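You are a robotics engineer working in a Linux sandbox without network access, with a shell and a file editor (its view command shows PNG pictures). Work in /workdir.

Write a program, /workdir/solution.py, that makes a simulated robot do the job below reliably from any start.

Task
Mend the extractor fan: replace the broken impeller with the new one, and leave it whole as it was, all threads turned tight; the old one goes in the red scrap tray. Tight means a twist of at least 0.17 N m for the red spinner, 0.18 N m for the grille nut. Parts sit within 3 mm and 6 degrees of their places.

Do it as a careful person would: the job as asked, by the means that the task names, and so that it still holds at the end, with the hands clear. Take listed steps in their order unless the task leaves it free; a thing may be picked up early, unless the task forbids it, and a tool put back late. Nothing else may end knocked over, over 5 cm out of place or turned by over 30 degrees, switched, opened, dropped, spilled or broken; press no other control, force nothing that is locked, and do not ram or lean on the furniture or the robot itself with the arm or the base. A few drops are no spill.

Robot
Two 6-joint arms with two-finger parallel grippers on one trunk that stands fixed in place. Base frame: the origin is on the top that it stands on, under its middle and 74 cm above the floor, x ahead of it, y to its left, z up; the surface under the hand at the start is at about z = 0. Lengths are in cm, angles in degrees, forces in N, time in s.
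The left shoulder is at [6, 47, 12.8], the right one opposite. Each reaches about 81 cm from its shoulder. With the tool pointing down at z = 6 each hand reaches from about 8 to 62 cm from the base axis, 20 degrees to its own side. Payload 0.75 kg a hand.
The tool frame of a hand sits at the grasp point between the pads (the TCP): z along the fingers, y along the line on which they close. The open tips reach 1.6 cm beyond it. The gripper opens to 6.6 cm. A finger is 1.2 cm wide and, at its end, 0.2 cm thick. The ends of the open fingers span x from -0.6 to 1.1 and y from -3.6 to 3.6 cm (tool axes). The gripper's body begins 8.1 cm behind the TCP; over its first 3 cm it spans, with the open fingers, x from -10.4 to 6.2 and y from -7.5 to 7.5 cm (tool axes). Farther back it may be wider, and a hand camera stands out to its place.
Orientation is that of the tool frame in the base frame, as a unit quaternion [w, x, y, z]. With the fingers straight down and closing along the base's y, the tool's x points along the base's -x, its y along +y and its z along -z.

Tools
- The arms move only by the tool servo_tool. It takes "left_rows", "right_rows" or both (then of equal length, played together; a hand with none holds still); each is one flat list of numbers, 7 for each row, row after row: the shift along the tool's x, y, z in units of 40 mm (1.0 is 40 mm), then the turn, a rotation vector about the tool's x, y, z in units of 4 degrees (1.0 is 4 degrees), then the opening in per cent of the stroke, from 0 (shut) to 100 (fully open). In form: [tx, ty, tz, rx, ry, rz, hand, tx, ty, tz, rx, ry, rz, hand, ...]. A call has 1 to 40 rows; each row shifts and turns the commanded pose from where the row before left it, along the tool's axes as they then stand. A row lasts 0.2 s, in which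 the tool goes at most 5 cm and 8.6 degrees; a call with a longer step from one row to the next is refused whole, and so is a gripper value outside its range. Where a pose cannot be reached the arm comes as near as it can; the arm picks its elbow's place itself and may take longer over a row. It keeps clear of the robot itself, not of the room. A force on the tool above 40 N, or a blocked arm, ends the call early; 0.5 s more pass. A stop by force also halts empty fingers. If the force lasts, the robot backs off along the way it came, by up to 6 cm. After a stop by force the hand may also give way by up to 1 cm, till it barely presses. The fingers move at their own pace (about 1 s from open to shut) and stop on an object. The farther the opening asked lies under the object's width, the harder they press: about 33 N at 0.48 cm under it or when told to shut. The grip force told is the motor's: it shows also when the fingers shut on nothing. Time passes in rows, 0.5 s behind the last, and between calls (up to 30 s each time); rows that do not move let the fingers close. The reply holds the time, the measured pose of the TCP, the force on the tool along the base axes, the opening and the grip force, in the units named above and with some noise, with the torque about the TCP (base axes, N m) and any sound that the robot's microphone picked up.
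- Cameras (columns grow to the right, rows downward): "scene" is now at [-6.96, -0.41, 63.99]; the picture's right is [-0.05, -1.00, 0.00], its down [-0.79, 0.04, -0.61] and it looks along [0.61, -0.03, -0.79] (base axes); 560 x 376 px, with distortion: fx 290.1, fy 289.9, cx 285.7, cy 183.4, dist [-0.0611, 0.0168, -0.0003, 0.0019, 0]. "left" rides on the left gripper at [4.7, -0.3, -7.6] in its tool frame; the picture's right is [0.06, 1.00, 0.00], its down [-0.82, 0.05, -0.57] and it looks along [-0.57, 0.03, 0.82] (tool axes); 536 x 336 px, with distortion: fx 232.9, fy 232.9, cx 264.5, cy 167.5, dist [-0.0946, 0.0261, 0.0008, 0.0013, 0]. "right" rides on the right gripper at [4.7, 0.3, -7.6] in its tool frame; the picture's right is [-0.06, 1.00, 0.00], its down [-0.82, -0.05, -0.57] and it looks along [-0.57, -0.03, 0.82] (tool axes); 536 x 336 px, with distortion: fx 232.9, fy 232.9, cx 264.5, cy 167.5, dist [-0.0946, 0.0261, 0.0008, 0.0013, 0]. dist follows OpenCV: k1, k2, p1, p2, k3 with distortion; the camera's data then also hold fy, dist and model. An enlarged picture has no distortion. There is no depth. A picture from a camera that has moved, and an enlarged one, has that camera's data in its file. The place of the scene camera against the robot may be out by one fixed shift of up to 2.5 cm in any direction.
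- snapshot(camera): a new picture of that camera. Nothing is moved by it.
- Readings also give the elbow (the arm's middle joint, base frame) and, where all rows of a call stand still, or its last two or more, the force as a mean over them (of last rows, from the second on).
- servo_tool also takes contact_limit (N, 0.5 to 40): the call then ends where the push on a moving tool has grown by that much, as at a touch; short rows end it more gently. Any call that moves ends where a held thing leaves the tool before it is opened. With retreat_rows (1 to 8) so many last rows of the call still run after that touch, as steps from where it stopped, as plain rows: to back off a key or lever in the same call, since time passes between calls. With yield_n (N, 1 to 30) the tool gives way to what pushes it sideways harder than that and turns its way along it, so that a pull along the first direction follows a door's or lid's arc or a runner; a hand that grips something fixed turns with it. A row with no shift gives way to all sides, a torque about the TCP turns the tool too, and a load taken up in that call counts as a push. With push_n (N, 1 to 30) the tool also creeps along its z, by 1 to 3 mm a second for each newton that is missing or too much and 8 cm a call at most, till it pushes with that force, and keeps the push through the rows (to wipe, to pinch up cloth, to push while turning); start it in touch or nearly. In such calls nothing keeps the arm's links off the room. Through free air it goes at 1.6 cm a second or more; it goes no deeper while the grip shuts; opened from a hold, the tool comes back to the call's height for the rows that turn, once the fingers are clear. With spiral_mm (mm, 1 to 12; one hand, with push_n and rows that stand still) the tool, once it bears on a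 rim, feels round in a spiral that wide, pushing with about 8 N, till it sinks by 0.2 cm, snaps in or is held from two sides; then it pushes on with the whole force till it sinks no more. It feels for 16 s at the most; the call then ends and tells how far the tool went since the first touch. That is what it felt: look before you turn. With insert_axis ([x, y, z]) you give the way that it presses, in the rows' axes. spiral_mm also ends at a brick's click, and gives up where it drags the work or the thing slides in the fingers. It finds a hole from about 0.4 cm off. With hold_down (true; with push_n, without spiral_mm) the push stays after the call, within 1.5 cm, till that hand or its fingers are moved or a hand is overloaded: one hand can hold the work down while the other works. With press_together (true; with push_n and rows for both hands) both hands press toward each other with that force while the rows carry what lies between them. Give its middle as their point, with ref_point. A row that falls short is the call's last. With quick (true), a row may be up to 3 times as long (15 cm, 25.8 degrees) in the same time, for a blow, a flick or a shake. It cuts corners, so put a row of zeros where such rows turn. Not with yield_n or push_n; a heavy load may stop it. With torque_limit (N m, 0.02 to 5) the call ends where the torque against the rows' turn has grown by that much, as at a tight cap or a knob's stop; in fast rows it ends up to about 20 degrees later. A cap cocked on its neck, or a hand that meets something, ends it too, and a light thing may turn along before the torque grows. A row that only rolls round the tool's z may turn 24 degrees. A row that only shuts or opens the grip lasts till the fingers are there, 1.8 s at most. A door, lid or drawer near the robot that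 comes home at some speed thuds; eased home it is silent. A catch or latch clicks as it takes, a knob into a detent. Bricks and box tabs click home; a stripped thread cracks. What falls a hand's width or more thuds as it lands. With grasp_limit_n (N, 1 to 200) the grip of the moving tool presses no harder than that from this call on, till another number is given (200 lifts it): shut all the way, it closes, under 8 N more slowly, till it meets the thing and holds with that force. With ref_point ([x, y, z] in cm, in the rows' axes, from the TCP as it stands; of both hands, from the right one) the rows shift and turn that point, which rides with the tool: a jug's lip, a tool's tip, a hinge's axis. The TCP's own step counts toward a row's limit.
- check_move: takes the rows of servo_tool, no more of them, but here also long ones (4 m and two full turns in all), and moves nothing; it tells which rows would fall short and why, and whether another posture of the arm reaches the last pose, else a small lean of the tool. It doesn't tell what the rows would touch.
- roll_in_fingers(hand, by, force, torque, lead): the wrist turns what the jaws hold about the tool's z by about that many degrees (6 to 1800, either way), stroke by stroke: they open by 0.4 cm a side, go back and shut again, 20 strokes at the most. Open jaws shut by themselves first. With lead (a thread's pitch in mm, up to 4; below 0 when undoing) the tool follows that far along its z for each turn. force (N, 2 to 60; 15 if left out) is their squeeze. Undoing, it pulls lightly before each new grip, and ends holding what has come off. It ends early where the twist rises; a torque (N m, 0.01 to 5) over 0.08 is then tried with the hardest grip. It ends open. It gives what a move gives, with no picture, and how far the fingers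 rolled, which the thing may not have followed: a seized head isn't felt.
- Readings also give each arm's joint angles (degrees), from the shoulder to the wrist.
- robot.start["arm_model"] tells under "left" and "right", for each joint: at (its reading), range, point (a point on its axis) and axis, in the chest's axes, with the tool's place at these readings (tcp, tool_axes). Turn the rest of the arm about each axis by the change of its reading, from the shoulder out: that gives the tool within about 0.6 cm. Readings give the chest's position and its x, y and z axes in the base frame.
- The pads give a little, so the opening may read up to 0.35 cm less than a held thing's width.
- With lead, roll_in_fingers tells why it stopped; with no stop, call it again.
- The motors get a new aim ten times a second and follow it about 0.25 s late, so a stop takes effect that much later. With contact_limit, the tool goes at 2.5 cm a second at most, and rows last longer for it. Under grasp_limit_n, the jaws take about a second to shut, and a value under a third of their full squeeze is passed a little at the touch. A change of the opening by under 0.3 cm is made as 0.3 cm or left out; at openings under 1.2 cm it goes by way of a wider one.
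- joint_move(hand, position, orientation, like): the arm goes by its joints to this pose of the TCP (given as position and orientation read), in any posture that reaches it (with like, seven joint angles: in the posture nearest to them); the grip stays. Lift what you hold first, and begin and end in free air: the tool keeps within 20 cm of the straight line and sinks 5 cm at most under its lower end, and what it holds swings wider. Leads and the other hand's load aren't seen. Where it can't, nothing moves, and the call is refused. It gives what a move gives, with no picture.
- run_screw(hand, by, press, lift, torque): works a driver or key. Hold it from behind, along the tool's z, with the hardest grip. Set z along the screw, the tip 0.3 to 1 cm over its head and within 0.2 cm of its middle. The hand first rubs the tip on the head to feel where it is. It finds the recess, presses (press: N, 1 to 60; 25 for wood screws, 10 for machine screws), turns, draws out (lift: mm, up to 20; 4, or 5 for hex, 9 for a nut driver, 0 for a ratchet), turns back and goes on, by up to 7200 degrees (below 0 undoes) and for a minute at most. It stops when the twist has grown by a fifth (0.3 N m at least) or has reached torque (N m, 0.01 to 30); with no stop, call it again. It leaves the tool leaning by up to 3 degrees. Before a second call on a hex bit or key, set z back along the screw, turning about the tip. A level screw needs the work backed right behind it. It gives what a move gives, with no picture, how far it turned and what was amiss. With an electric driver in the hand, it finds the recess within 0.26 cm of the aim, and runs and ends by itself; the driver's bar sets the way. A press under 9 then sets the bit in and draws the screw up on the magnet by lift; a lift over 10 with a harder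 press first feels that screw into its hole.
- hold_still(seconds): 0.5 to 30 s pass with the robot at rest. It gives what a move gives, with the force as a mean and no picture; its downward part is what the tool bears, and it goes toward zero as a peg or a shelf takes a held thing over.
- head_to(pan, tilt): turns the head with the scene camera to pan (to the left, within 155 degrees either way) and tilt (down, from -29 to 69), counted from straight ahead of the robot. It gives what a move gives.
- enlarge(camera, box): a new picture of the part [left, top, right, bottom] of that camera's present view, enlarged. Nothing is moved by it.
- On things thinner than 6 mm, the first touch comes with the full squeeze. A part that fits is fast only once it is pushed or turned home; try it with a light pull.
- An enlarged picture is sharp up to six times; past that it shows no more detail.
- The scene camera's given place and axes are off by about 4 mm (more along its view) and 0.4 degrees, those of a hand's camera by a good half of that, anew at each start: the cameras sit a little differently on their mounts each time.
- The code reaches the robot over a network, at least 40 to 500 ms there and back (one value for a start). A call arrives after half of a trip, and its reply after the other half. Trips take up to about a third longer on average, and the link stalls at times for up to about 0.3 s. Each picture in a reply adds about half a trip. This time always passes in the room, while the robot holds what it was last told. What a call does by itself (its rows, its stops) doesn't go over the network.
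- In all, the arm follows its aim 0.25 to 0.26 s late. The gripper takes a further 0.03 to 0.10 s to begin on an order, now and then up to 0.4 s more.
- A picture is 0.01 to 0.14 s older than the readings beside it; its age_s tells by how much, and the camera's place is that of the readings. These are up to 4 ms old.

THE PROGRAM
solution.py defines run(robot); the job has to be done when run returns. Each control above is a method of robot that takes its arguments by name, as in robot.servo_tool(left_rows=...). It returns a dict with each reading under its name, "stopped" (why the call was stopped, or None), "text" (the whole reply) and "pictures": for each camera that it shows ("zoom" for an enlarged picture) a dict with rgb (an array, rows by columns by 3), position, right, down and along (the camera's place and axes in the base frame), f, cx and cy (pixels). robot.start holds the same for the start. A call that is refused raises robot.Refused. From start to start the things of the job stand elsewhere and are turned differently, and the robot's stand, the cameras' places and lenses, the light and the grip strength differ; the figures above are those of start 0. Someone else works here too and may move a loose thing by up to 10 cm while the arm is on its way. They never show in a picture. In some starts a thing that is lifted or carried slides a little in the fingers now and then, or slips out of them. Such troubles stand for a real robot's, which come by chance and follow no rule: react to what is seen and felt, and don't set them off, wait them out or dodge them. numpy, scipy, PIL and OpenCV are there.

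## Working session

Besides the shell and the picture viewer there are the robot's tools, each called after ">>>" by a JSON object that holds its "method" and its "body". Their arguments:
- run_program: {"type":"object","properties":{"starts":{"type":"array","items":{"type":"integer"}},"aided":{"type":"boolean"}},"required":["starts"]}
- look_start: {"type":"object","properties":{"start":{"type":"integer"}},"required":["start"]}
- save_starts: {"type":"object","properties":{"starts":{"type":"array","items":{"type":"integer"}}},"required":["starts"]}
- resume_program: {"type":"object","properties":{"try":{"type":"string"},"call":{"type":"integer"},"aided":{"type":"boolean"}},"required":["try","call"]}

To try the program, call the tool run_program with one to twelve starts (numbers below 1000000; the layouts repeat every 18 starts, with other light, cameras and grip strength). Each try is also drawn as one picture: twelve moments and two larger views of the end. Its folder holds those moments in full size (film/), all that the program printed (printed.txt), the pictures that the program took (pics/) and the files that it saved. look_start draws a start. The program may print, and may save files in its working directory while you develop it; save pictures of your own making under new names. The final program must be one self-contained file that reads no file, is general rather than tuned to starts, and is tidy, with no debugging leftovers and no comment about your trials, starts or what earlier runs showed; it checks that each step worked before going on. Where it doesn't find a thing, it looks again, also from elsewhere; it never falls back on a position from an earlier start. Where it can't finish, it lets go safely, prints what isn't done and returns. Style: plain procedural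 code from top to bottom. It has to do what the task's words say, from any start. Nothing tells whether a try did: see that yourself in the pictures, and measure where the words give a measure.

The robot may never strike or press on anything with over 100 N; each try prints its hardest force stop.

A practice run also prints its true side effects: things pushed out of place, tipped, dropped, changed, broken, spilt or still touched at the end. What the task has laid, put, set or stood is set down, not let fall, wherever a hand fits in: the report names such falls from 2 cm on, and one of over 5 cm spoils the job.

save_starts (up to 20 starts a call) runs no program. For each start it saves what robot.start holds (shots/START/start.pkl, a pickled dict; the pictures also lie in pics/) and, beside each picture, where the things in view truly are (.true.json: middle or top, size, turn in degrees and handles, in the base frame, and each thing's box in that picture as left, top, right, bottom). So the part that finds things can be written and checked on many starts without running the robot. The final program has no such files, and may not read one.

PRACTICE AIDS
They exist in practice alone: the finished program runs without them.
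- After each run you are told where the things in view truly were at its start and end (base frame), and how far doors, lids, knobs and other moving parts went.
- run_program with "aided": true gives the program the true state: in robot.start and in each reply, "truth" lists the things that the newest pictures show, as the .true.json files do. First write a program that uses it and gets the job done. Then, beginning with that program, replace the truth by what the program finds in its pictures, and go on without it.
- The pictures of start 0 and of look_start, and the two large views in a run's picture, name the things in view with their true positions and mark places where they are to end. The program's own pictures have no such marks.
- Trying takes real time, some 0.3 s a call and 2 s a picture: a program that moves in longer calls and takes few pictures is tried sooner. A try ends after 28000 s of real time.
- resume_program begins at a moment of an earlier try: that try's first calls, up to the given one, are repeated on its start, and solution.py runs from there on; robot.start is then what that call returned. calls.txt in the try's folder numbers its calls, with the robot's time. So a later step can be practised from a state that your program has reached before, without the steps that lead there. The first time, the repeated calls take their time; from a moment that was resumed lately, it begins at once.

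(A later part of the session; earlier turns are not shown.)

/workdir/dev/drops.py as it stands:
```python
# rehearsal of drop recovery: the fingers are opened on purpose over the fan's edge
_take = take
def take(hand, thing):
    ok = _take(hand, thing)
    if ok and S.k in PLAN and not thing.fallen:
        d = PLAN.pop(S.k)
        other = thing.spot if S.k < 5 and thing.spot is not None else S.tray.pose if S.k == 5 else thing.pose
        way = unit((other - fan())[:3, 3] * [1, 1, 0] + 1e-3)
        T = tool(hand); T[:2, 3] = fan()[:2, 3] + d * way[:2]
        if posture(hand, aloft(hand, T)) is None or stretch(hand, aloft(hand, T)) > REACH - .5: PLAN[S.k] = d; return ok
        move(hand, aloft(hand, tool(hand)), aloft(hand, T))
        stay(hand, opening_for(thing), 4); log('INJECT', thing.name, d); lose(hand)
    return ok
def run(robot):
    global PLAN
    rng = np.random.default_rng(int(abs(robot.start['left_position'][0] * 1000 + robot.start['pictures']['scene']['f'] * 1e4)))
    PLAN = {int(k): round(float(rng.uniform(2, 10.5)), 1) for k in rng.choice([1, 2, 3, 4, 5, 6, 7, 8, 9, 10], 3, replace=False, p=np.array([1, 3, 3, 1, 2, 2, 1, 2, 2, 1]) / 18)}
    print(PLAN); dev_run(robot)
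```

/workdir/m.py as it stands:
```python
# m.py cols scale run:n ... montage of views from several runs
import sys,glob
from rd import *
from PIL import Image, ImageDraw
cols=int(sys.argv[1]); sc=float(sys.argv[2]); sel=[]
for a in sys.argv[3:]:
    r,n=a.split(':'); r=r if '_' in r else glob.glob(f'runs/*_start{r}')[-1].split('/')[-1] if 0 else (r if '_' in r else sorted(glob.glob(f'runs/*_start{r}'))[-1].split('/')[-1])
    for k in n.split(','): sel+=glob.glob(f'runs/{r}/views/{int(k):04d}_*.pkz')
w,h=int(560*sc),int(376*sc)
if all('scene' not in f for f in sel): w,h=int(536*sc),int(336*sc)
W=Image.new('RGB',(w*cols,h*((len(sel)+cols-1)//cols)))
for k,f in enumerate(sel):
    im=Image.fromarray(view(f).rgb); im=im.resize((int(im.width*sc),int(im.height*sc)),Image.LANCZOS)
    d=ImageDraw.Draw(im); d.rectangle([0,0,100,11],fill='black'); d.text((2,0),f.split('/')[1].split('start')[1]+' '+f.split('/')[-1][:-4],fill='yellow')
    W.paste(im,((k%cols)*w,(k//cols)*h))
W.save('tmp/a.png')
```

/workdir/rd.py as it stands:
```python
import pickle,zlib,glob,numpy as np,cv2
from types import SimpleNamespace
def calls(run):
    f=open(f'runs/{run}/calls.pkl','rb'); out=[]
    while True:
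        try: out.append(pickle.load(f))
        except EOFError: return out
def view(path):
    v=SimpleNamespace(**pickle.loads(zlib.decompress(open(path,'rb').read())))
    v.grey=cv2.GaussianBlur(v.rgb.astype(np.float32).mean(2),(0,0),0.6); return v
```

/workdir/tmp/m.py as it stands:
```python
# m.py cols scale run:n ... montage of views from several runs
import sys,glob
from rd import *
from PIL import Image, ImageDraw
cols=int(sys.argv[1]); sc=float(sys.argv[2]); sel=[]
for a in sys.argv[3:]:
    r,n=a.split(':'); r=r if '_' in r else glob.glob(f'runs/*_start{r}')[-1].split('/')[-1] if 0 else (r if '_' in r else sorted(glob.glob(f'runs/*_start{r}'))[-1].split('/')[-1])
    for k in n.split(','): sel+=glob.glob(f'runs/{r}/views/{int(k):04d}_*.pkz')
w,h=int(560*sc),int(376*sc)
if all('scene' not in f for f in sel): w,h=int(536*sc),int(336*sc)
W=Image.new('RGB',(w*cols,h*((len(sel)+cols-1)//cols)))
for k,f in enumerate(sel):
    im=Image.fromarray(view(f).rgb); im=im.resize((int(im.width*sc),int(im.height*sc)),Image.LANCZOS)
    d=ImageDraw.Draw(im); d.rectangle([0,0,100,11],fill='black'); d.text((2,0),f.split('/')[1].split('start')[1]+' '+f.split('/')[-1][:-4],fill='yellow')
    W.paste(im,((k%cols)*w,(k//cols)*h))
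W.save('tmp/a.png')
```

>>> {"method": "run_program", "body": {"starts": [126,127,128,129,130,131,132,133,134,135,136,137], "aided": true}}

```text
start 126: the program ran to its end; ended at 775 s after 442 calls; force stops 0; side effects: none; picture: runs/024_start126/film.png
truly, at the start (base frame, cm): extractor fan housing middle [35.6, 2.5, 5.8], turned -100.0 degrees; new impeller middle [28.0, -17.9, 2.0], turned -90.0 degrees; dust filter middle [35.6, 2.5, 8.2], turned -100.0 degrees; fan grille middle [35.6, 2.5, 9.2], turned -100.0 degrees; grille nut middle [36.7, 8.8, 10.3], turned -100.0 degrees; grille nut middle [34.5, -3.8, 10.3], turned -100.0 degrees; red scrap tray top [38.5, -28.8, 1.1], turned -90.0 degrees; grey work board middle [32.5, -1.8, 0.8], turned -90.0 degrees; leaflet middle [57.5, 7.5, 13.3], turned -90.0 degrees; red scrap tray middle [38.5, -28.8, 1.8], turned -90.0 degrees; orange t-shirt middle [38.3, 48.4, 3.8], its own corners (two of the hem, then the upper outer ends) [[32.4, 47.8, 0.5], [36.7, 48.2, 0.5], [41.5, 38.3, 0.5], [33.8, 55.9, 0.7]], the middle of its top edge [47.1, 47.3, 0.5], 21% lying open; white laundry tray middle [38.0, 47.5, 2.3], turned -90.0 degrees
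truly, at the end (base frame, cm): extractor fan housing middle [35.9, 2.5, 5.8], turned 93.0 degrees; new impeller middle [28.0, -17.9, 2.0], turned -90.0 degrees; dust filter middle [10.1, -13.0, 1.0], turned 180.0 degrees; fan grille middle [8.3, 16.3, 2.0], turned 90.0 degrees; red spinner middle [35.9, 2.5, 6.2], turned 93.0 degrees; grille nut middle [14.4, 3.9, 0.7], turned -79.0 degrees; grille nut middle [14.3, -4.1, 0.7], turned -174.0 degrees; broken impeller middle [36.4, 2.6, 4.2], turned 93.0 degrees; red scrap tray top [38.5, -28.8, 1.1], turned -90.0 degrees; red scrap tray middle [38.5, -28.8, 1.8], turned -90.0 degrees; orange t-shirt middle [38.3, 48.4, 3.8], its own corners (two of the hem, then the upper outer ends) [[32.4, 47.8, 0.5], [36.7, 48.2, 0.5], [41.5, 38.3, 0.5], [33.8, 55.9, 0.7]], the middle of its top edge [47.1, 47.3, 0.5], 21% lying open; white laundry tray middle [38.0, 47.5, 2.3], turned -90.0 degrees; grey work board middle [32.5, -1.8, 0.8], turned -90.0 degrees; purple towel middle [59.9, 43.8, 2.2], its own corners [[62.3, 54.2, 0.3], [55.3, 40.5, 0.3], [57.7, 29.6, 0.3], [68.5, 52.3, 0.3]], 23% lying open; leaflet middle [57.5, 7.5, 13.3], turned -90.0 degrees
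{3: 3.5, 5: 2.3, 9: 5.1}
Mishap: there is no room for the filter
Mishap: there is no room for the filter
Mishap: there is no room for the filter
(most recent call last):
  File "solution.py", line 1847, in dev_run
    persist(globals()[name], thing); S.k += 1; checkpoint('%02d' % S.k)
    ~~~~~~~^^^^^^^^^^^^^^^^^^^^^^^^
  File "solution.py", line 1722, in persist
    raise Trouble(trouble)
<run_path>.Trouble: there is no room for the filter

start 127: the program ran to its end; ended at 2403 s after 1475 calls; force stops 0; side effects: none; picture: runs/024_start127/film.png
truly, at the start (base frame, cm): extractor fan housing middle [31.0, 0.3, 5.8], turned -75.0 degrees; new impeller middle [22.1, -14.7, 2.0], turned -91.0 degrees; dust filter middle [31.0, 0.3, 8.2], turned -75.0 degrees; fan grille middle [31.0, 0.3, 9.2], turned -75.0 degrees; grille nut middle [29.4, 6.4, 10.3], turned -75.0 degrees; grille nut middle [32.7, -5.9, 10.3], turned -75.0 degrees; red scrap tray top [32.5, -25.8, 1.1], turned -91.0 degrees; leaflet middle [52.5, 12.5, 13.3], turned -90.0 degrees; grey work board middle [26.8, 1.3, 0.8], turned -91.0 degrees; red scrap tray middle [32.5, -25.8, 1.8], turned -91.0 degrees
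truly, at the end (base frame, cm): extractor fan housing middle [31.2, 0.5, 5.8], turned -74.0 degrees; dust filter middle [31.2, 0.4, 8.2], turned -73.0 degrees; fan grille middle [31.3, 0.4, 9.2], turned -74.0 degrees; grille nut middle [29.5, 6.6, 10.3], turned 135.0 degrees; grille nut middle [32.9, -5.7, 10.3], turned -151.0 degrees; broken impeller middle [31.8, -24.3, 2.4], turned 151.0 degrees; red scrap tray top [32.4, -25.7, 1.1], turned -91.0 degrees; red scrap tray middle [32.4, -25.7, 1.8], turned -91.0 degrees; orange t-shirt middle [33.3, 53.4, 3.8], its own corners (two of the hem, then the upper outer ends) [[27.4, 52.8, 0.5], [31.7, 53.2, 0.5], [36.5, 43.3, 0.5], [28.8, 60.9, 0.7]], the middle of its top edge [42.1, 52.3, 0.5], 21% lying open; white laundry tray middle [33.0, 52.5, 2.3], turned -90.0 degrees; grey work board middle [26.7, 1.4, 0.8], turned -91.0 degrees; leaflet middle [52.5, 12.5, 13.3], turned -90.0 degrees; purple towel middle [54.9, 48.8, 2.2], its own corners [[57.3, 59.2, 0.3], [50.3, 45.5, 0.3], [52.7, 34.6, 0.3], [63.5, 57.3, 0.3]], 23% lying open
{2: 6.4, 9: 7.8, 5: 2.9}
FINISHED 2402.8 real 3112

start 128: the program ran to its end; ended at 803 s after 455 calls; force stops 0; side effects: none; picture: runs/024_start128/film.png
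truly, at the start (base frame, cm): extractor fan housing middle [33.9, 12.1, 5.8], turned -123.0 degrees; new impeller middle [34.8, -11.7, 2.0], turned 126.0 degrees; dust filter middle [33.9, 12.1, 8.2], turned -123.0 degrees; fan grille middle [33.9, 12.1, 9.2], turned -123.0 degrees; grille nut middle [37.4, 17.5, 10.3], turned -123.0 degrees; grille nut middle [30.5, 6.7, 10.3], turned -123.0 degrees; red scrap tray top [35.2, -30.3, 1.1], turned -92.0 degrees; grey work board middle [30.4, -3.1, 0.8], turned -92.0 degrees; leaflet middle [57.4, 7.1, 13.3], turned -90.0 degrees; red scrap tray middle [35.2, -30.3, 1.8], turned -92.0 degrees; orange t-shirt middle [38.3, 48.4, 3.8], its own corners (two of the hem, then the upper outer ends) [[32.4, 47.8, 0.5], [36.7, 48.2, 0.5], [41.5, 38.3, 0.5], [33.8, 55.9, 0.7]], the middle of its top edge [47.1, 47.3, 0.5], 21% lying open; white laundry tray middle [38.0, 47.5, 2.3], turned -90.0 degrees
truly, at the end (base frame, cm): extractor fan housing middle [34.7, 11.8, 5.8], turned 108.0 degrees; new impeller middle [34.8, -11.8, 2.0], turned 126.0 degrees; dust filter middle [22.9, 26.2, 1.7], turned 180.0 degrees; fan grille middle [7.3, 17.5, 2.0], turned 90.0 degrees; red spinner middle [35.6, 14.4, 4.9], turned 94.0 degrees; grille nut middle [13.5, 28.9, 0.7], turned -47.0 degrees; grille nut middle [13.9, 6.3, 0.7], turned 125.0 degrees; broken impeller middle [35.2, 12.0, 4.2], turned 108.0 degrees; red scrap tray top [35.2, -30.3, 1.1], turned -93.0 degrees; red scrap tray middle [35.2, -30.3, 1.8], turned -93.0 degrees; orange t-shirt middle [38.3, 48.4, 3.8], its own corners (two of the hem, then the upper outer ends) [[32.4, 47.8, 0.5], [36.7, 48.2, 0.5], [41.5, 38.3, 0.5], [33.8, 55.9, 0.7]], the middle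 of its top edge [47.1, 47.3, 0.5], 21% lying open; white laundry tray middle [38.0, 47.5, 2.3], turned -90.0 degrees; grey work board middle [30.4, -3.1, 0.8], turned -92.0 degrees; purple towel middle [59.9, 43.8, 2.2], its own corners [[62.3, 54.2, 0.3], [55.3, 40.5, 0.3], [57.7, 29.6, 0.3], [68.5, 52.3, 0.3]], 23% lying open
{6: 9.4, 4: 2.9, 9: 9.8}
Mishap: the spinner could not be brought to its place
Mishap: the spinner could not be brought to its place
Mishap: the spinner could not be brought to its place
all last):
  File "solution.py", line 1847, in dev_run
    persist(globals()[name], thing); S.k += 1; checkpoint('%02d' % S.k)
    ~~~~~~~^^^^^^^^^^^^^^^^^^^^^^^^
  File "solution.py", line 1722, in persist
    raise Trouble(trouble)
<run_path>.Trouble: the spinner could not be brought to its place

start 129: the program ran to its end; ended at 1581 s after 950 calls; force stops 1, the hardest at 40 N; side effects: none; picture: runs/024_start129/film.png
truly, at the start (base frame, cm): extractor fan housing middle [27.8, 15.5, 5.8], turned -52.0 degrees; new impeller middle [25.0, -12.3, 2.0], turned -87.0 degrees; dust filter middle [27.8, 15.5, 8.2], turned -52.0 degrees; fan grille middle [27.8, 15.5, 9.2], turned -52.0 degrees; grille nut middle [23.8, 20.5, 10.3], turned -52.0 degrees; grille nut middle [31.8, 10.5, 10.3], turned -52.0 degrees; red scrap tray top [30.8, -27.4, 1.1], turned -91.0 degrees; leaflet middle [52.5, 12.5, 13.3], turned -90.0 degrees; orange t-shirt middle [33.3, 53.4, 3.8], its own corners (two of the hem, then the upper outer ends) [[27.3, 52.9, 0.5], [31.7, 53.2, 0.5], [36.5, 43.3, 0.5], [28.8, 60.9, 0.7]], the middle of its top edge [42.1, 52.3, 0.5], 21% lying open; white laundry tray middle [33.0, 52.5, 2.3], turned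 -90.0 degrees; red scrap tray middle [30.8, -27.4, 1.8], turned -91.0 degrees; grey work board middle [25.2, -0.3, 0.8], turned -91.0 degrees; purple towel middle [54.9, 48.8, 2.2], its own corners [[57.3, 59.2, 0.3], [50.3, 45.5, 0.3], [52.7, 34.6, 0.3], [63.5, 57.3, 0.3]], 23% lying open
truly, at the end (base frame, cm): extractor fan housing middle [27.8, 16.2, 5.8], turned 93.0 degrees; dust filter middle [27.8, 16.1, 8.2], turned 93.0 degrees; fan grille middle [27.8, 16.2, 9.2], turned 93.0 degrees; grille nut middle [8.5, 29.2, 0.7], turned -56.0 degrees; grille nut middle [20.4, 21.8, 1.4], turned -177.0 degrees; broken impeller middle [29.9, -27.2, 2.4], turned 172.0 degrees; red scrap tray top [30.8, -27.4, 1.1], turned -91.0 degrees; red scrap tray middle [30.8, -27.4, 1.8], turned -91.0 degrees; orange t-shirt middle [33.3, 53.4, 3.8], its own corners (two of the hem, then the upper outer ends) [[27.3, 52.9, 0.5], [31.7, 53.2, 0.5], [36.5, 43.3, 0.5], [28.8, 60.9, 0.7]], the middle of its top edge [42.1, 52.3, 0.5], 21% lying open; white laundry tray middle [33.0, 52.5, 2.3], turned -90.0 degrees; leaflet middle [52.5, 12.5, 13.3], turned -90.0 degrees; grey work board middle [25.2, -0.3, 0.8], turned -91.0 degrees; purple towel middle [54.9, 48.8, 2.2], its own corners [[57.3, 59.2, 0.3], [50.3, 45.5, 0.3], [52.7, 34.6, 0.3], [63.5, 57.3, 0.3]], 23% lying open
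{3: 4.4, 10: 8.7, 5: 7.4}
Mishap: the grille nut could not be brought to its place
Mishap: the grille nut could not be brought to its place
Mishap: the grille nut could not be brought to its place
 last):
  File "solution.py", line 1847, in dev_run
    persist(globals()[name], thing); S.k += 1; checkpoint('%02d' % S.k)
    ~~~~~~~^^^^^^^^^^^^^^^^^^^^^^^^
  File "solution.py", line 1722, in persist
    raise Trouble(trouble)
<run_path>.Trouble: the grille nut could not be brought to its place

start 130: the program ran to its end; ended at 926 s after 532 calls; force stops 0; side effects: none; picture: runs/024_start130/film.png
truly, at the start (base frame, cm): extractor fan housing middle [35.6, 6.5, 5.8], turned -131.0 degrees; new impeller middle [33.4, -15.5, 2.0], turned 99.0 degrees; dust filter middle [35.6, 6.5, 8.2], turned -131.0 degrees; fan grille middle [35.6, 6.5, 9.2], turned -131.0 degrees; grille nut middle [39.7, 11.3, 10.3], turned -131.0 degrees; grille nut middle [31.4, 1.6, 10.3], turned -131.0 degrees; red scrap tray top [38.5, -28.8, 1.1], turned -90.0 degrees; grey work board middle [32.5, -1.8, 0.8], turned -90.0 degrees; red scrap tray middle [38.5, -28.8, 1.8], turned -90.0 degrees; leaflet middle [57.5, 7.5, 13.3], turned -90.0 degrees; orange t-shirt middle [38.3, 48.4, 3.8], its own corners (two of the hem, then the upper outer ends) [[32.4, 47.8, 0.5], [36.7, 48.2, 0.5], [41.5, 38.3, 0.5], [33.8, 55.9, 0.7]], the middle of its top edge [47.1, 47.3, 0.5], 21% lying open; white laundry tray middle [38.0, 47.5, 2.3], turned -90.0 degrees
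truly, at the end (base frame, cm): extractor fan housing middle [35.8, 6.7, 5.8], turned 101.0 degrees; new impeller middle [33.4, -15.5, 2.0], turned 99.0 degrees; dust filter middle [10.3, 11.8, 1.0], turned -179.0 degrees; fan grille middle [35.4, 26.3, 2.7], turned 90.0 degrees; red spinner middle [23.6, 21.7, 1.5], turned -60.0 degrees; grille nut middle [14.6, -4.6, 0.7], turned -60.0 degrees; grille nut middle [14.9, 3.3, 0.7], turned 128.0 degrees; broken impeller middle [35.7, 4.1, 6.8], turned 154.0 degrees; red scrap tray top [38.5, -28.8, 1.1], turned -90.0 degrees; red scrap tray middle [38.5, -28.8, 1.8], turned -90.0 degrees; orange t-shirt middle [38.3, 48.4, 3.8], its own corners (two of the hem, then the upper outer ends) [[32.4, 47.8, 0.5], [36.7, 48.2, 0.5], [41.5, 38.3, 0.5], [33.8, 55.9, 0.7]], the middle of its top edge [47.1, 47.3, 0.5], 21% lying open; white laundry tray middle [38.0, 47.5, 2.3], turned -90.0 degrees; grey work board middle [32.5, -1.8, 0.8], turned -90.0 degrees; purple towel middle [59.9, 43.8, 2.2], its own corners [[62.3, 54.2, 0.3], [55.3, 40.5, 0.3], [57.7, 29.6, 0.3], [68.5, 52.3, 0.3]], 23% lying open
{10: 7.5, 9: 7.2, 5: 5.7}
Mishap: the broken impeller could not be brought to its place
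Mishap: the broken impeller could not be brought to its place
Mishap: the broken impeller could not be brought to its place
):
  File "solution.py", line 1847, in dev_run
    persist(globals()[name], thing); S.k += 1; checkpoint('%02d' % S.k)
    ~~~~~~~^^^^^^^^^^^^^^^^^^^^^^^^
  File "solution.py", line 1722, in persist
    raise Trouble(trouble)
<run_path>.Trouble: the broken impeller could not be brought to its place

start 131: the program ran to its end; ended at 2261 s after 1322 calls; force stops 0; side effects: none; picture: runs/024_start131/film.png
truly, at the start (base frame, cm): extractor fan housing middle [29.9, 16.2, 5.8], turned -84.0 degrees; new impeller middle [31.0, -6.2, 2.0], turned -148.0 degrees; dust filter middle [29.9, 16.2, 8.2], turned -84.0 degrees; fan grille middle [29.9, 16.2, 9.2], turned -84.0 degrees; grille nut middle [29.2, 22.6, 10.3], turned -84.0 degrees; grille nut middle [30.5, 9.8, 10.3], turned -84.0 degrees; red scrap tray top [33.5, -23.8, 1.1], turned -90.0 degrees; orange t-shirt middle [33.3, 53.4, 3.8], its own corners (two of the hem, then the upper outer ends) [[27.3, 52.9, 0.5], [31.7, 53.2, 0.5], [36.5, 43.3, 0.5], [28.8, 60.9, 0.7]], the middle of its top edge [42.1, 52.3, 0.5], 21% lying open; white laundry tray middle [33.0, 52.5, 2.3], turned -90.0 degrees; leaflet middle [52.5, 12.5, 13.3], turned -90.0 degrees; purple towel middle [54.9, 48.8, 2.2], its own corners [[57.3, 59.2, 0.3], [50.3, 45.5, 0.3], [52.7, 34.6, 0.3], [63.5, 57.3, 0.3]], 23% lying open; red scrap tray middle [33.5, -23.8, 1.8], turned -90.0 degrees; grey work board middle [27.5, 3.2, 0.8], turned -90.0 degrees
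truly, at the end (base frame, cm): extractor fan housing middle [30.0, 16.4, 5.8], turned -85.0 degrees; dust filter middle [29.9, 16.4, 8.2], turned -84.0 degrees; fan grille middle [30.0, 16.3, 9.2], turned -84.0 degrees; grille nut middle [29.4, 22.8, 10.3], turned -141.0 degrees; grille nut middle [30.6, 10.0, 10.3], turned 133.0 degrees; broken impeller middle [33.8, -23.9, 2.4], turned 39.0 degrees; red scrap tray top [33.6, -23.8, 1.1], turned -90.0 degrees; red scrap tray middle [33.6, -23.8, 1.8], turned -90.0 degrees; orange t-shirt middle [33.3, 53.4, 3.8], its own corners (two of the hem, then the upper outer ends) [[27.3, 52.9, 0.5], [31.7, 53.2, 0.5], [36.5, 43.3, 0.5], [28.8, 60.9, 0.7]], the middle of its top edge [42.1, 52.3, 0.5], 21% lying open; white laundry tray middle [33.0, 52.5, 2.3], turned -90.0 degrees; grey work board middle [27.6, 3.2, 0.8], turned -90.0 degrees; leaflet middle [52.5, 12.5, 13.3], turned -90.0 degrees; purple towel middle [54.9, 48.8, 2.2], its own corners [[57.3, 59.2, 0.3], [50.3, 45.5, 0.3], [52.7, 34.6, 0.3], [63.5, 57.3, 0.3]], 23% lying open
{2: 10.3, 10: 7.6, 3: 3.1}
Mishap: the right camera does not show its fingers
FINISHED 2261.1 real 2812

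start 132: the program ran to its end; ended at 904 s after 412 calls; force stops 0; side effects: none; picture: runs/024_start132/film.png
truly, at the start (base frame, cm): extractor fan housing middle [29.4, 8.7, 5.8], turned -127.0 degrees; new impeller middle [33.4, -10.2, 2.0], turned -61.0 degrees; dust filter middle [29.4, 8.7, 8.2], turned -127.0 degrees; fan grille middle [29.4, 8.7, 9.2], turned -127.0 degrees; grille nut middle [33.3, 13.8, 10.3], turned -127.0 degrees; grille nut middle [25.5, 3.6, 10.3], turned -127.0 degrees; red scrap tray top [33.5, -23.8, 1.1], turned -90.0 degrees; leaflet middle [52.5, 12.5, 13.3], turned -90.0 degrees; red scrap tray middle [33.5, -23.8, 1.8], turned -90.0 degrees; grey work board middle [27.5, 3.2, 0.8], turned -90.0 degrees; orange t-shirt middle [33.3, 53.4, 3.8], its own corners (two of the hem, then the upper outer ends) [[27.4, 52.8, 0.5], [31.7, 53.2, 0.5], [36.5, 43.3, 0.5], [28.8, 60.9, 0.7]], the middle of its top edge [42.1, 52.3, 0.5], 21% lying open; white laundry tray middle [33.0, 52.5, 2.3], turned -90.0 degrees
truly, at the end (base frame, cm): extractor fan housing middle [29.7, 8.9, 5.8], turned 89.0 degrees; new impeller middle [33.4, -10.2, 2.0], turned -61.0 degrees; dust filter middle [29.7, 8.9, 8.2], turned 89.0 degrees; fan grille middle [21.4, 11.0, 7.6], turned 71.0 degrees; grille nut middle [9.9, 27.6, 0.7], turned -49.0 degrees; grille nut middle [4.4, 27.7, 0.7], turned 138.0 degrees; red scrap tray top [33.5, -23.8, 1.1], turned -90.0 degrees; red scrap tray middle [33.5, -23.8, 1.8], turned -90.0 degrees; orange t-shirt middle [33.3, 53.4, 3.8], its own corners (two of the hem, then the upper outer ends) [[27.4, 52.8, 0.5], [31.7, 53.2, 0.5], [36.5, 43.3, 0.5], [28.8, 60.9, 0.7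]], the middle of its top edge [42.1, 52.3, 0.5], 21% lying open; white laundry tray middle [33.0, 52.5, 2.3], turned -90.0 degrees; grey work board middle [27.5, 3.2, 0.8], turned -90.0 degrees; leaflet middle [52.5, 12.5, 13.3], turned -90.0 degrees; purple towel middle [54.9, 48.8, 2.2], its own corners [[57.3, 59.2, 0.3], [50.3, 45.5, 0.3], [52.7, 34.6, 0.3], [63.5, 57.3, 0.3]], 23% lying open
{7: 3.5, 9: 5.9, 2: 6.0}
Mishap: the grille is not to be found
Mishap: the grille is not to be found
Mishap: the grille is not to be found
k (most recent call last):
  File "solution.py", line 1847, in dev_run
    persist(globals()[name], thing); S.k += 1; checkpoint('%02d' % S.k)
    ~~~~~~~^^^^^^^^^^^^^^^^^^^^^^^^
  File "solution.py", line 1722, in persist
    raise Trouble(trouble)
<run_path>.Trouble: the grille is not to be found

start 133: the program ran to its end; ended at 2768 s after 1394 calls; force stops 0; side effects: none; picture: runs/024_start133/film.png
truly, at the start (base frame, cm): extractor fan housing middle [26.4, 9.7, 5.8], turned -116.0 degrees; new impeller middle [34.4, -10.3, 2.0], turned 156.0 degrees; dust filter middle [26.4, 9.7, 8.2], turned -116.0 degrees; fan grille middle [26.4, 9.7, 9.2], turned -116.0 degrees; grille nut middle [29.2, 15.4, 10.3], turned -116.0 degrees; grille nut middle [23.5, 3.9, 10.3], turned -116.0 degrees; red scrap tray top [33.5, -23.8, 1.1], turned -90.0 degrees; red scrap tray middle [33.5, -23.8, 1.8], turned -90.0 degrees; grey work board middle [27.5, 3.2, 0.8], turned -90.0 degrees; leaflet middle [52.5, 12.5, 13.3], turned -90.0 degrees; orange t-shirt middle [33.3, 53.4, 3.8], its own corners (two of the hem, then the upper outer ends) [[27.3, 52.9, 0.5], [31.7, 53.2, 0.5], [36.5, 43.3, 0.5], [28.8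, 60.9, 0.7]], the middle of its top edge [42.1, 52.3, 0.5], 21% lying open; white laundry tray middle [33.0, 52.5, 2.3], turned -90.0 degrees
truly, at the end (base frame, cm): extractor fan housing middle [26.3, 9.7, 5.8], turned -116.0 degrees; dust filter middle [26.3, 9.8, 8.2], turned -115.0 degrees; fan grille middle [26.4, 9.7, 9.2], turned -115.0 degrees; grille nut middle [29.1, 15.4, 10.3], turned 108.0 degrees; grille nut middle [23.5, 3.9, 10.3], turned -115.0 degrees; broken impeller middle [34.0, -23.8, 2.4], turned 48.0 degrees; red scrap tray top [33.5, -23.8, 1.1], turned -90.0 degrees; red scrap tray middle [33.5, -23.8, 1.8], turned -90.0 degrees; orange t-shirt middle [33.3, 53.4, 3.8], its own corners (two of the hem, then the upper outer ends) [[27.3, 52.9, 0.5], [31.7, 53.2, 0.5], [36.5, 43.3, 0.5], [28.8, 60.9, 0.7]], the middle of its top edge [42.1, 52.3, 0.5], 21% lying open; white laundry tray middle [33.0, 52.5, 2.3], turned -90.0 degrees; grey work board middle [27.5, 3.2, 0.8], turned -90.0 degrees; leaflet middle [52.5, 12.5, 13.3], turned -90.0 degrees; purple towel middle [54.9, 48.8, 2.2], its own corners [[57.3, 59.2, 0.3], [50.3, 45.5, 0.3], [52.7, 34.6, 0.3], [63.5, 57.3, 0.3]], 23% lying open
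{10: 7.2, 2: 8.6, 6: 2.4}
FINISHED 2767.3 real 3546

start 134: the program ran to its end; ended at 927 s after 425 calls; force stops 0; side effects: none; picture: runs/024_start134/film.png
truly, at the start (base frame, cm): extractor fan housing middle [31.1, 4.9, 5.8], turned -78.0 degrees; new impeller middle [23.0, -12.9, 2.0], turned -90.0 degrees; dust filter middle [31.1, 4.9, 8.2], turned -78.0 degrees; fan grille middle [31.1, 4.9, 9.2], turned -78.0 degrees; grille nut middle [29.8, 11.1, 10.3], turned -78.0 degrees; grille nut middle [32.4, -1.4, 10.3], turned -78.0 degrees; red scrap tray top [33.5, -23.8, 1.1], turned -90.0 degrees; leaflet middle [52.5, 12.5, 13.3], turned -90.0 degrees; grey work board middle [27.5, 3.2, 0.8], turned -90.0 degrees; red scrap tray middle [33.5, -23.8, 1.8], turned -90.0 degrees
truly, at the end (base frame, cm): extractor fan housing middle [31.2, 4.9, 5.8], turned 91.0 degrees; new impeller middle [23.0, -12.9, 2.0], turned -90.0 degrees; dust filter middle [31.2, 4.9, 8.2], turned 91.0 degrees; fan grille middle [22.5, 6.6, 7.4], turned 74.0 degrees; grille nut middle [9.2, 27.2, 0.7], turned -43.0 degrees; grille nut middle [3.5, 27.4, 0.7], turned 122.0 degrees; red scrap tray top [33.5, -23.8, 1.1], turned -90.0 degrees; red scrap tray middle [33.5, -23.8, 1.8], turned -90.0 degrees; orange t-shirt middle [33.3, 53.4, 3.8], its own corners (two of the hem, then the upper outer ends) [[27.4, 52.8, 0.5], [31.7, 53.2, 0.5], [36.5, 43.3, 0.5], [28.8, 60.9, 0.7]], the middle of its top edge [42.1, 52.3, 0.5], 21% lying open; white laundry tray middle [33.0, 52.5, 2.3], turned -90.0 degrees; grey work board middle [27.5, 3.2, 0.8], turned -90.0 degrees; leaflet middle [52.5, 12.5, 13.3], turned -90.0 degrees; purple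 towel middle [54.9, 48.8, 2.2], its own corners [[57.3, 59.2, 0.3], [50.3, 45.5, 0.3], [52.7, 34.6, 0.3], [63.5, 57.3, 0.3]], 23% lying open
{2: 4.8, 5: 6.4, 3: 9.8}
Mishap: the grille is not to be found
Mishap: the grille is not to be found
Mishap: the grille is not to be found
k (most recent call last):
  File "solution.py", line 1847, in dev_run
    persist(globals()[name], thing); S.k += 1; checkpoint('%02d' % S.k)
    ~~~~~~~^^^^^^^^^^^^^^^^^^^^^^^^
  File "solution.py", line 1722, in persist
    raise Trouble(trouble)
<run_path>.Trouble: the grille is not to be found

start 135: the program ran to its end; ended at 743 s after 368 calls; force stops 0; side effects: vent grille is still touched; picture: runs/024_start135/film.png
truly, at the start (base frame, cm): extractor fan housing middle [20.4, 3.3, 5.8], turned -132.0 degrees; new impeller middle [23.0, -12.9, 2.0], turned -90.0 degrees; dust filter middle [20.4, 3.3, 8.2], turned -132.0 degrees; fan grille middle [20.4, 3.3, 9.2], turned -132.0 degrees; grille nut middle [24.8, 8.0, 10.3], turned -132.0 degrees; grille nut middle [16.1, -1.4, 10.3], turned -132.0 degrees; red scrap tray top [33.5, -23.8, 1.1], turned -90.0 degrees; leaflet middle [52.5, 12.5, 13.3], turned -90.0 degrees; red scrap tray middle [33.5, -23.8, 1.8], turned -90.0 degrees; grey work board middle [27.5, 3.2, 0.8], turned -90.0 degrees
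truly, at the end (base frame, cm): extractor fan housing middle [21.1, 3.4, 5.8], turned 92.0 degrees; new impeller middle [23.0, -12.9, 2.0], turned -90.0 degrees; dust filter middle [21.1, 3.5, 8.2], turned 92.0 degrees; fan grille middle [11.8, 7.5, 6.5], turned 76.0 degrees; grille nut middle [9.3, 30.0, 0.7], turned -60.0 degrees; grille nut middle [6.0, 26.8, 0.7], turned 116.0 degrees; red scrap tray top [33.5, -23.9, 1.1], turned -90.0 degrees; red scrap tray middle [33.5, -23.9, 1.8], turned -90.0 degrees; orange t-shirt middle [33.3, 53.4, 3.8], its own corners (two of the hem, then the upper outer ends) [[27.3, 52.9, 0.5], [31.7, 53.2, 0.5], [36.5, 43.3, 0.5], [28.8, 60.9, 0.7]], the middle of its top edge [42.1, 52.3, 0.5], 21% lying open; white laundry tray middle [33.0, 52.5, 2.3], turned -90.0 degrees; grey work board middle [27.5, 3.1, 0.8], turned -90.0 degrees; leaflet middle [52.5, 12.5, 13.3], turned -90.0 degrees; purple towel middle [54.9, 48.8, 2.2], its own corners [[57.3, 59.2, 0.3], [50.3, 45.5, 0.3], [52.7, 34.6, 0.3], [63.5, 57.3, 0.3]], 23% lying open
{6: 6.4, 2: 6.5, 9: 7.5}
Mishap: the grille could not be brought to its place
Mishap: the grille could not be brought to its place
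Mishap: the grille could not be brought to its place
call last):
  File "solution.py", line 1847, in dev_run
    persist(globals()[name], thing); S.k += 1; checkpoint('%02d' % S.k)
    ~~~~~~~^^^^^^^^^^^^^^^^^^^^^^^^
  File "solution.py", line 1722, in persist
    raise Trouble(trouble)
<run_path>.Trouble: the grille could not be brought to its place

start 136: the program ran to its end; ended at 943 s after 416 calls; force stops 0; side effects: none; picture: runs/024_start136/film.png
truly, at the start (base frame, cm): extractor fan housing middle [28.8, 8.1, 5.8], turned -79.0 degrees; new impeller middle [33.1, -9.9, 2.0], turned -5.0 degrees; dust filter middle [28.8, 8.1, 8.2], turned -79.0 degrees; fan grille middle [28.8, 8.1, 9.2], turned -79.0 degrees; grille nut middle [27.6, 14.4, 10.3], turned -79.0 degrees; grille nut middle [30.0, 1.8, 10.3], turned -79.0 degrees; red scrap tray top [33.5, -23.8, 1.1], turned -90.0 degrees; leaflet middle [52.5, 12.5, 13.3], turned -90.0 degrees; red scrap tray middle [33.5, -23.8, 1.8], turned -90.0 degrees; grey work board middle [27.5, 3.2, 0.8], turned -90.0 degrees; orange t-shirt middle [33.3, 53.4, 3.8], its own corners (two of the hem, then the upper outer ends) [[27.4, 52.8, 0.5], [31.7, 53.2, 0.5], [36.5, 43.3, 0.5], [28.8, 60.9, 0.7]], the middle of its top edge [42.1, 52.3, 0.5], 21% lying open; white laundry tray middle [33.0, 52.5, 2.3], turned -90.0 degrees
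truly, at the end (base frame, cm): extractor fan housing middle [29.1, 8.4, 5.8], turned 94.0 degrees; new impeller middle [33.1, -9.9, 2.0], turned -5.0 degrees; dust filter middle [29.1, 8.4, 8.2], turned 94.0 degrees; fan grille middle [19.7, 14.0, 6.6], turned 50.0 degrees; grille nut middle [9.9, 27.6, 0.7], turned -26.0 degrees; grille nut middle [4.4, 27.8, 0.7], turned 112.0 degrees; red scrap tray top [33.5, -23.8, 1.1], turned -90.0 degrees; red scrap tray middle [33.5, -23.8, 1.8], turned -90.0 degrees; orange t-shirt middle [33.3, 53.4, 3.8], its own corners (two of the hem, then the upper outer ends) [[27.4, 52.8, 0.5], [31.7, 53.2, 0.5], [36.5, 43.3, 0.5], [28.8, 60.9, 0.7]], the middle of its top edge [42.1, 52.3, 0.5], 21% lying open; white laundry tray middle [33.0, 52.5, 2.3], turned -90.0 degrees; grey work board middle [27.5, 3.2, 0.8], turned -90.0 degrees; leaflet middle [52.5, 12.5, 13.3], turned -90.0 degrees; purple towel middle [54.9, 48.8, 2.2], its own corners [[57.3, 59.2, 0.3], [50.3, 45.5, 0.3], [52.7, 34.6, 0.3], [63.5, 57.3, 0.3]], 23% lying open
{2: 3.3, 8: 8.5, 7: 8.1}
Mishap: the grille is not to be found
Mishap: the grille is not to be found
Mishap: the grille is not to be found
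k (most recent call last):
  File "solution.py", line 1847, in dev_run
    persist(globals()[name], thing); S.k += 1; checkpoint('%02d' % S.k)
    ~~~~~~~^^^^^^^^^^^^^^^^^^^^^^^^
  File "solution.py", line 1722, in persist
    raise Trouble(trouble)
<run_path>.Trouble: the grille is not to be found

start 137: the program ran to its end; ended at 1053 s after 485 calls; force stops 0; side effects: none; picture: runs/024_start137/film.png
truly, at the start (base frame, cm): extractor fan housing middle [29.7, 4.9, 5.8], turned -70.0 degrees; new impeller middle [23.0, -12.9, 2.0], turned -90.0 degrees; dust filter middle [29.7, 4.9, 8.2], turned -70.0 degrees; fan grille middle [29.7, 4.9, 9.2], turned -70.0 degrees; grille nut middle [27.5, 10.9, 10.3], turned -70.0 degrees; grille nut middle [32.0, -1.1, 10.3], turned -70.0 degrees; red scrap tray top [33.5, -23.8, 1.1], turned -90.0 degrees; leaflet middle [53.2, 12.4, 13.3], turned -89.0 degrees; red scrap tray middle [33.5, -23.8, 1.8], turned -90.0 degrees; grey work board middle [27.5, 3.2, 0.8], turned -90.0 degrees
truly, at the end (base frame, cm): extractor fan housing middle [30.0, 5.2, 5.8], turned 91.0 degrees; new impeller middle [23.0, -12.9, 2.0], turned -90.0 degrees; dust filter middle [29.9, 5.2, 8.2], turned 96.0 degrees; fan grille middle [21.1, 7.2, 7.3], turned 74.0 degrees; grille nut middle [9.6, 27.4, 0.7], turned -43.0 degrees; grille nut middle [4.1, 27.5, 0.7], turned 121.0 degrees; red scrap tray top [33.5, -23.8, 1.1], turned -90.0 degrees; red scrap tray middle [33.5, -23.8, 1.8], turned -90.0 degrees; orange t-shirt middle [33.3, 53.4, 3.8], its own corners (two of the hem, then the upper outer ends) [[27.4, 52.8, 0.5], [31.7, 53.2, 0.5], [36.5, 43.3, 0.5], [28.8, 60.9, 0.7]], the middle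 of its top edge [42.1, 52.3, 0.5], 21% lying open; white laundry tray middle [33.0, 52.5, 2.3], turned -90.0 degrees; grey work board middle [27.5, 3.2, 0.8], turned -90.0 degrees; leaflet middle [53.2, 12.4, 13.3], turned -89.0 degrees; purple towel middle [54.9, 48.8, 2.2], its own corners [[57.3, 59.2, 0.3], [50.3, 45.5, 0.3], [52.7, 34.6, 0.3], [63.5, 57.3, 0.3]], 23% lying open
{9: 5.3, 2: 5.0, 8: 3.9}
Mishap: there is no room for the broken impeller
Mishap: there is no room for the broken impeller
Mishap: the grille is not to be found
Mishap: the grille is not to be found
Mishap: the grille is not to be found
k (most recent call last):
  File "solution.py", line 1847, in dev_run
    persist(globals()[name], thing); S.k += 1; checkpoint('%02d' % S.k)
    ~~~~~~~^^^^^^^^^^^^^^^^^^^^^^^^
  File "solution.py", line 1722, in persist
    raise Trouble(trouble)
<run_path>.Trouble: the grille is not to be found
```

```bash
cd /workdir
for s in 126 127 128 129 130 131 132 133 134 135 136 137; do grep -h "INJECT\|spy_fallen" runs/024_start$s/log.txt | sed 's/np.float64//g; s/np.True_/True/' | awk -v s=$s '/INJECT/{c=0; printf "\n%s %s ", s, $0; next} {c++; if (c<=4) {sub(/spy_fallen \([0-9]+, .[a-z ]+., /,""); if (c>1 && $0 ~ /False/) printf " NO"; else printf " | %s", $0}}' | cut -c1-260; done
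```

```text
126 348 INJECT filter 3.5  | 352 False, [36.89, 6.2, 0.7, -86.5, 0.0], 'T[filt [36.1, 3.3] z5.6 y98.0 t26]') | 354 True, [36.34, 4.19, 8.2, -84.14, 25.63], 'T[filt [36.1, 3.3] z5.6 y98.0 t26]')

127 284 INJECT grille 6.4  | 288 False, [25.17, 3.83, 0.7, 2.88, 0.0], 'T[gril [20.4, 3.9] z0.7 y73.0 t30]') NO | 292 True, [21.29, 3.83, 4.44, -17.2, 29.62], 'T[gril [20.4, 3.9] z0.7 y73.0 t30]')
127 431 INJECT broken impeller 2.9 
127 891 INJECT grille 7.8  | 895 True, [23.11, 4.24, 5.07, -13.75, 34.93], 'T[gril [22.1, 4.2] z0.7 y77.0 t35]')

128 368 INJECT spinner 2.9 

129 308 INJECT filter 4.4  | 312 True, [23.14, 17.89, 7.7, -85.78, 0.0], 'T[filt [23.7, 17.7] z7.8 y94.0 t0]')
129 416 INJECT broken impeller 7.4 
129 859 INJECT grille nut 8.7  | 863 True, [19.88, 22.0, 0.7, 4.74, 2.5], 'T[gril [20.4, 21.8] z0.7 y-177.0 t0]') | 935 True, [19.81, 21.81, -0.16, 17.1, 16.38], 'T[gril [20.4, 21.8] z0.7 y-177.0 t0]')

130 405 INJECT broken impeller 5.7  | 415 True, [35.01, 7.37, 6.28, -0.32, 62.91], 'T[brok [35.7, 4.1] z1.5 y154.0 t80]') | 516 True, [36.46, 3.55, -1.7, -167.4, 48.94], 'T[brok [35.7, 4.1] z1.5 y154.0 t80]') | 519 True, [36.07, 4.65, 0.91, -160.54, 58.92], 'T

131 298 INJECT grille 10.3  | 302 True, [19.41, 16.62, 5.02, -2.49, 28.95], 'T[gril [19.1, 17.0] z0.7 y88.0 t28]')
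131 338 INJECT filter 3.1  | 342 True, [28.77, 18.11, 8.32, -86.86, 27.35], 'T[filt [29.6, 17.7] z5.2 y90.0 t28]')
131 848 INJECT grille nut 7.6  | 852 True, [22.24, 19.25, 9.6, 16.13, 0.0], 'T[gril [22.9, 19.4] z9.6 y107.0 t0]')

132 281 INJECT grille 6.0  | 285 False, [24.53, 10.57, 0.7, -0.83, 0.0], 'T[gril [21.4, 11.0] z1.1 y71.0 t37]') NO NO NO

133 268 INJECT grille 8.6  | 272 False, [19.26, 11.64, 0.7, 0.53, 0.0], 'T[gril [12.2, 10.7] z0.0 y85.0 t29]') NO NO | 278 True, [14.33, 10.21, 3.65, -4.28, 29.44], 'T[gril [12.2, 10.7] z0.0 y85.0 t29]')
133 511 INJECT new impeller 2.4 
133 875 INJECT grille nut 7.2  | 879 True, [21.72, 13.62, 9.6, 1.06, 0.0], 'T[gril [20.6, 13.9] z9.6 y-179.0 t0]')

134 294 INJECT grille 4.8  | 298 False, [26.36, 6.93, 0.7, 0.79, 0.0], 'T[gril [22.5, 6.6] z0.7 y74.0 t39]') NO NO NO

135 279 INJECT grille 6.5  | 283 True, [20.21, 7.84, 3.05, -9.3, 62.81], 'T[gril [11.7, 7.5] z0.0 y77.0 t42]') NO | 287 True, [13.41, 7.28, 4.7, -13.6, 41.23], 'T[gril [11.7, 7.5] z0.0 y77.0 t42]') | 355 True, [13.39, 7.14, 5.01, 165.81, 41.62], 'T[gril [11.8,

136 285 INJECT grille 3.3  | 289 False, [26.19, 9.38, 0.7, 3.07, 0.0], 'T[gril [19.7, 14.0] z0.1 y50.0 t30]') NO NO NO

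137 354 INJECT grille 5.0  | 358 False, [25.42, 7.35, 0.7, 0.52, 0.0], 'T[gril [21.1, 7.2] z0.7 y74.0 t38]') NO NO NO
```

```bash
cd /workdir && python3 m.py 4 0.62 132:285,287 134:298,300 136:289,291 137:358,360 135:283,287 130:409,415 129:863,868 128:372,376; for s in 126 129 135; do python3 st.py 024_start$s $([ $s = 126 ] && echo "3 4" || ([ $s = 129 ] && echo "10 10 855 925" || echo "2 2 279 345")) | cut -c1-520 | head -14; done
```

```text
336 ===== 3 remove filter
 spot(39.0,20.25) 338:SEE_FILTER T(35.9,2.5 z7.2 y93 t0)
 346:TAKE T(35.8,2.5 z8.9 y93 t0)
 348 INJECT filter 3.5
 348 DROPPED filter [36.91, 6.21, 15.6, -86.56, 0.99] 2.69 T[filt [36.1, 3.3] z5.6 y98.0 t26]
 spot(39.0,20.25) 352:spy(2.5,NO 36.89,6.2,0.7) T(36.1,3.3 z5.6 y98 t26) 352:spy(14,NO 36.89,6.2,0.7) T(36.1,3.3 z5.6 y98 t26) 352:SPY_FALLEN-FAIL T(36.1,3.3 z5.6 y98 t26)
 354:spy(2.5,NO 36.89,6.2,0.7) T(36.1,3.3 z5.6 y98 t26) 354:spy(14,NO 36.89,6.2,0.7) T(36.1,3.3 z5.6 y98 t26) 354:SPY_FALLEN T(36.1,3.3 z5.6 y98 t26)
 354:REACH_ROUND-FAIL T(36.1,3.3 z5.6 y98 t26)
 354:TAKE-FAIL T(36.1,3.3 z5.6 y98 t26)
 spot(39.0,20.25) 357:spy(2.5,ok 36.33,4.12,8.41) 359:spy(1.5,ok 36.33,4.0,8.42) T(36.1,3.3 z5.6 y98 t26) 369:TAKE T(36.3,2.9 z13.9 y97 t15)
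 369:LETGO[<run_path>.Trouble: there is no room for the filter]
 373:hold(ok 0.21,0.0,-2.67,0.19,-2.77 gap1.29) 379:sink(1.43 d-0.05,-0.31 F9.2) 382:SET_DOWN T(10.2,-12.9 z0.0 y180 t0)
 spot(39.0,20.25) 385:spy(2.5,ok 10.33,-12.63,0.0) 387:spy(1.5,ok 10.31,-12.62,0.06) T(10.2,-12.9 z0.0 y180 t0) 398:TAKE T(10.2,-12.8 z1.6 y180 t0)

838 ===== 10 install grille nut
 855:STOP[pped in row 2 (left hand): the force on the tool passed its limit at 40 N (the] 856:STOP[e ['stops so far: 1, the hardest at 40 N']] 857:STOP[e ['stops so far: 1, the hardest at 40 N']] 857:TAKE T(9.5,25.8 z1.4 y129 t0)
 858:STOP[e ['stops so far: 1, the hardest at 40 N']] 859:STOP[e ['stops so far: 1, the hardest at 40 N']] 859 INJECT grille nut 8.7
 859 DROPPED grille nut [19.55, 20.42, 15.04, -51.72, 0.35] 3.78 T[gril [20.4, 21.8] z0.7 y-177.0 t0]
 862:STOP[e ['stops so far: 1, the hardest at 40 N']] 863:spy(2.5,NO 19.46,20.53,0.7) T(20.4,21.8 z0.7 y-177 t0) 863:spy(14,NO 19.46,20.53,0.7) T(20.4,21.8 z0.7 y-177 t0) 863:SPY_FALLEN T(20.4,21.8 z0.7 y-177 t0)
 863:REACH_ROUND-FAIL T(20.4,21.8 z0.7 y-177 t0)
 863:TAKE-FAIL T(20.4,21.8 z0.7 y-177 t0)
 864:STOP[e ['stops so far: 1, the hardest at 40 N']] 865:spy(2.5,ok 19.93,21.95,0.31) 865:REACH_ROUND-FAIL T(20.4,21.8 z0.7 y-177 t0)
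 865:TAKE-FAIL T(20.4,21.8 z0.7 y-177 t0)
 866:STOP[e ['stops so far: 1, the hardest at 40 N']] 867:spy(2.5,ok 19.85,21.94,0.6) 867:REACH_ROUND-FAIL T(20.4,21.8 z0.7 y-177 t0)
 867:TAKE-FAIL T(20.4,21.8 z0.7 y-177 t0)
 868:STOP[e ['stops so far: 1, the hardest at 40 N']] 869:spy(2.5,ok 19.85,21.97,0.74) 869:REACH_ROUND-FAIL T(20.4,21.8 z0.7 y-177 t0)
 869:TAKE-FAIL T(20.4,21.8 z0.7 y-177 t0)

263 ===== 2 remove grille
 279 INJECT grille 6.5
 279 DROPPED grille [16.01, 7.1, 17.74, 1.78, 0.34] 3.11 T[gril [11.7, 7.5] z0.0 y77.0 t42]
 spot(4.0,15.25) 283:spy(2.5,NO 15.99,7.08,0.7) T(11.7,7.5 z0.0 y77 t42) 283:spy(14,NO 15.99,7.08,0.7) T(11.7,7.5 z0.0 y77 t42) 283:SPY_FALLEN T(11.7,7.5 z0.0 y77 t42)
 283:REACH_ROUND-FAIL T(11.7,7.5 z0.0 y77 t42)
 283:TAKE-FAIL T(11.7,7.5 z0.0 y77 t42)
 spot(4.0,15.25) 285:spy(2.5,NO 20.21,7.84,3.05) T(11.7,7.5 z0.0 y77 t42) 285:spy(14,NO 20.21,7.84,3.05) T(11.7,7.5 z0.0 y77 t42) 285:SPY_FALLEN-FAIL T(11.7,7.5 z0.0 y77 t42)
 287:spy(2.5,NO 20.21,7.84,3.05) T(11.7,7.5 z0.0 y77 t42) 287:spy(14,NO 20.21,7.84,3.05) T(11.7,7.5 z0.0 y77 t42) 287:SPY_FALLEN T(11.7,7.5 z0.0 y77 t42)
 287:REACH_ROUND-FAIL T(11.7,7.5 z0.0 y77 t42)
 287:TAKE-FAIL T(11.7,7.5 z0.0 y77 t42)
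 spot(4.0,15.25) 289:spy(2.5,ok 13.38,7.18,5.07) 289:REACH_ROUND-FAIL T(11.7,7.5 z0.0 y77 t42)
 289:TAKE-FAIL T(11.7,7.5 z0.0 y77 t42)
 spot(4.0,15.25) 291:spy(2.5,ok 13.36,7.14,5.05) 291:REACH_ROUND-FAIL T(11.7,7.5 z0.0 y77 t42)
```

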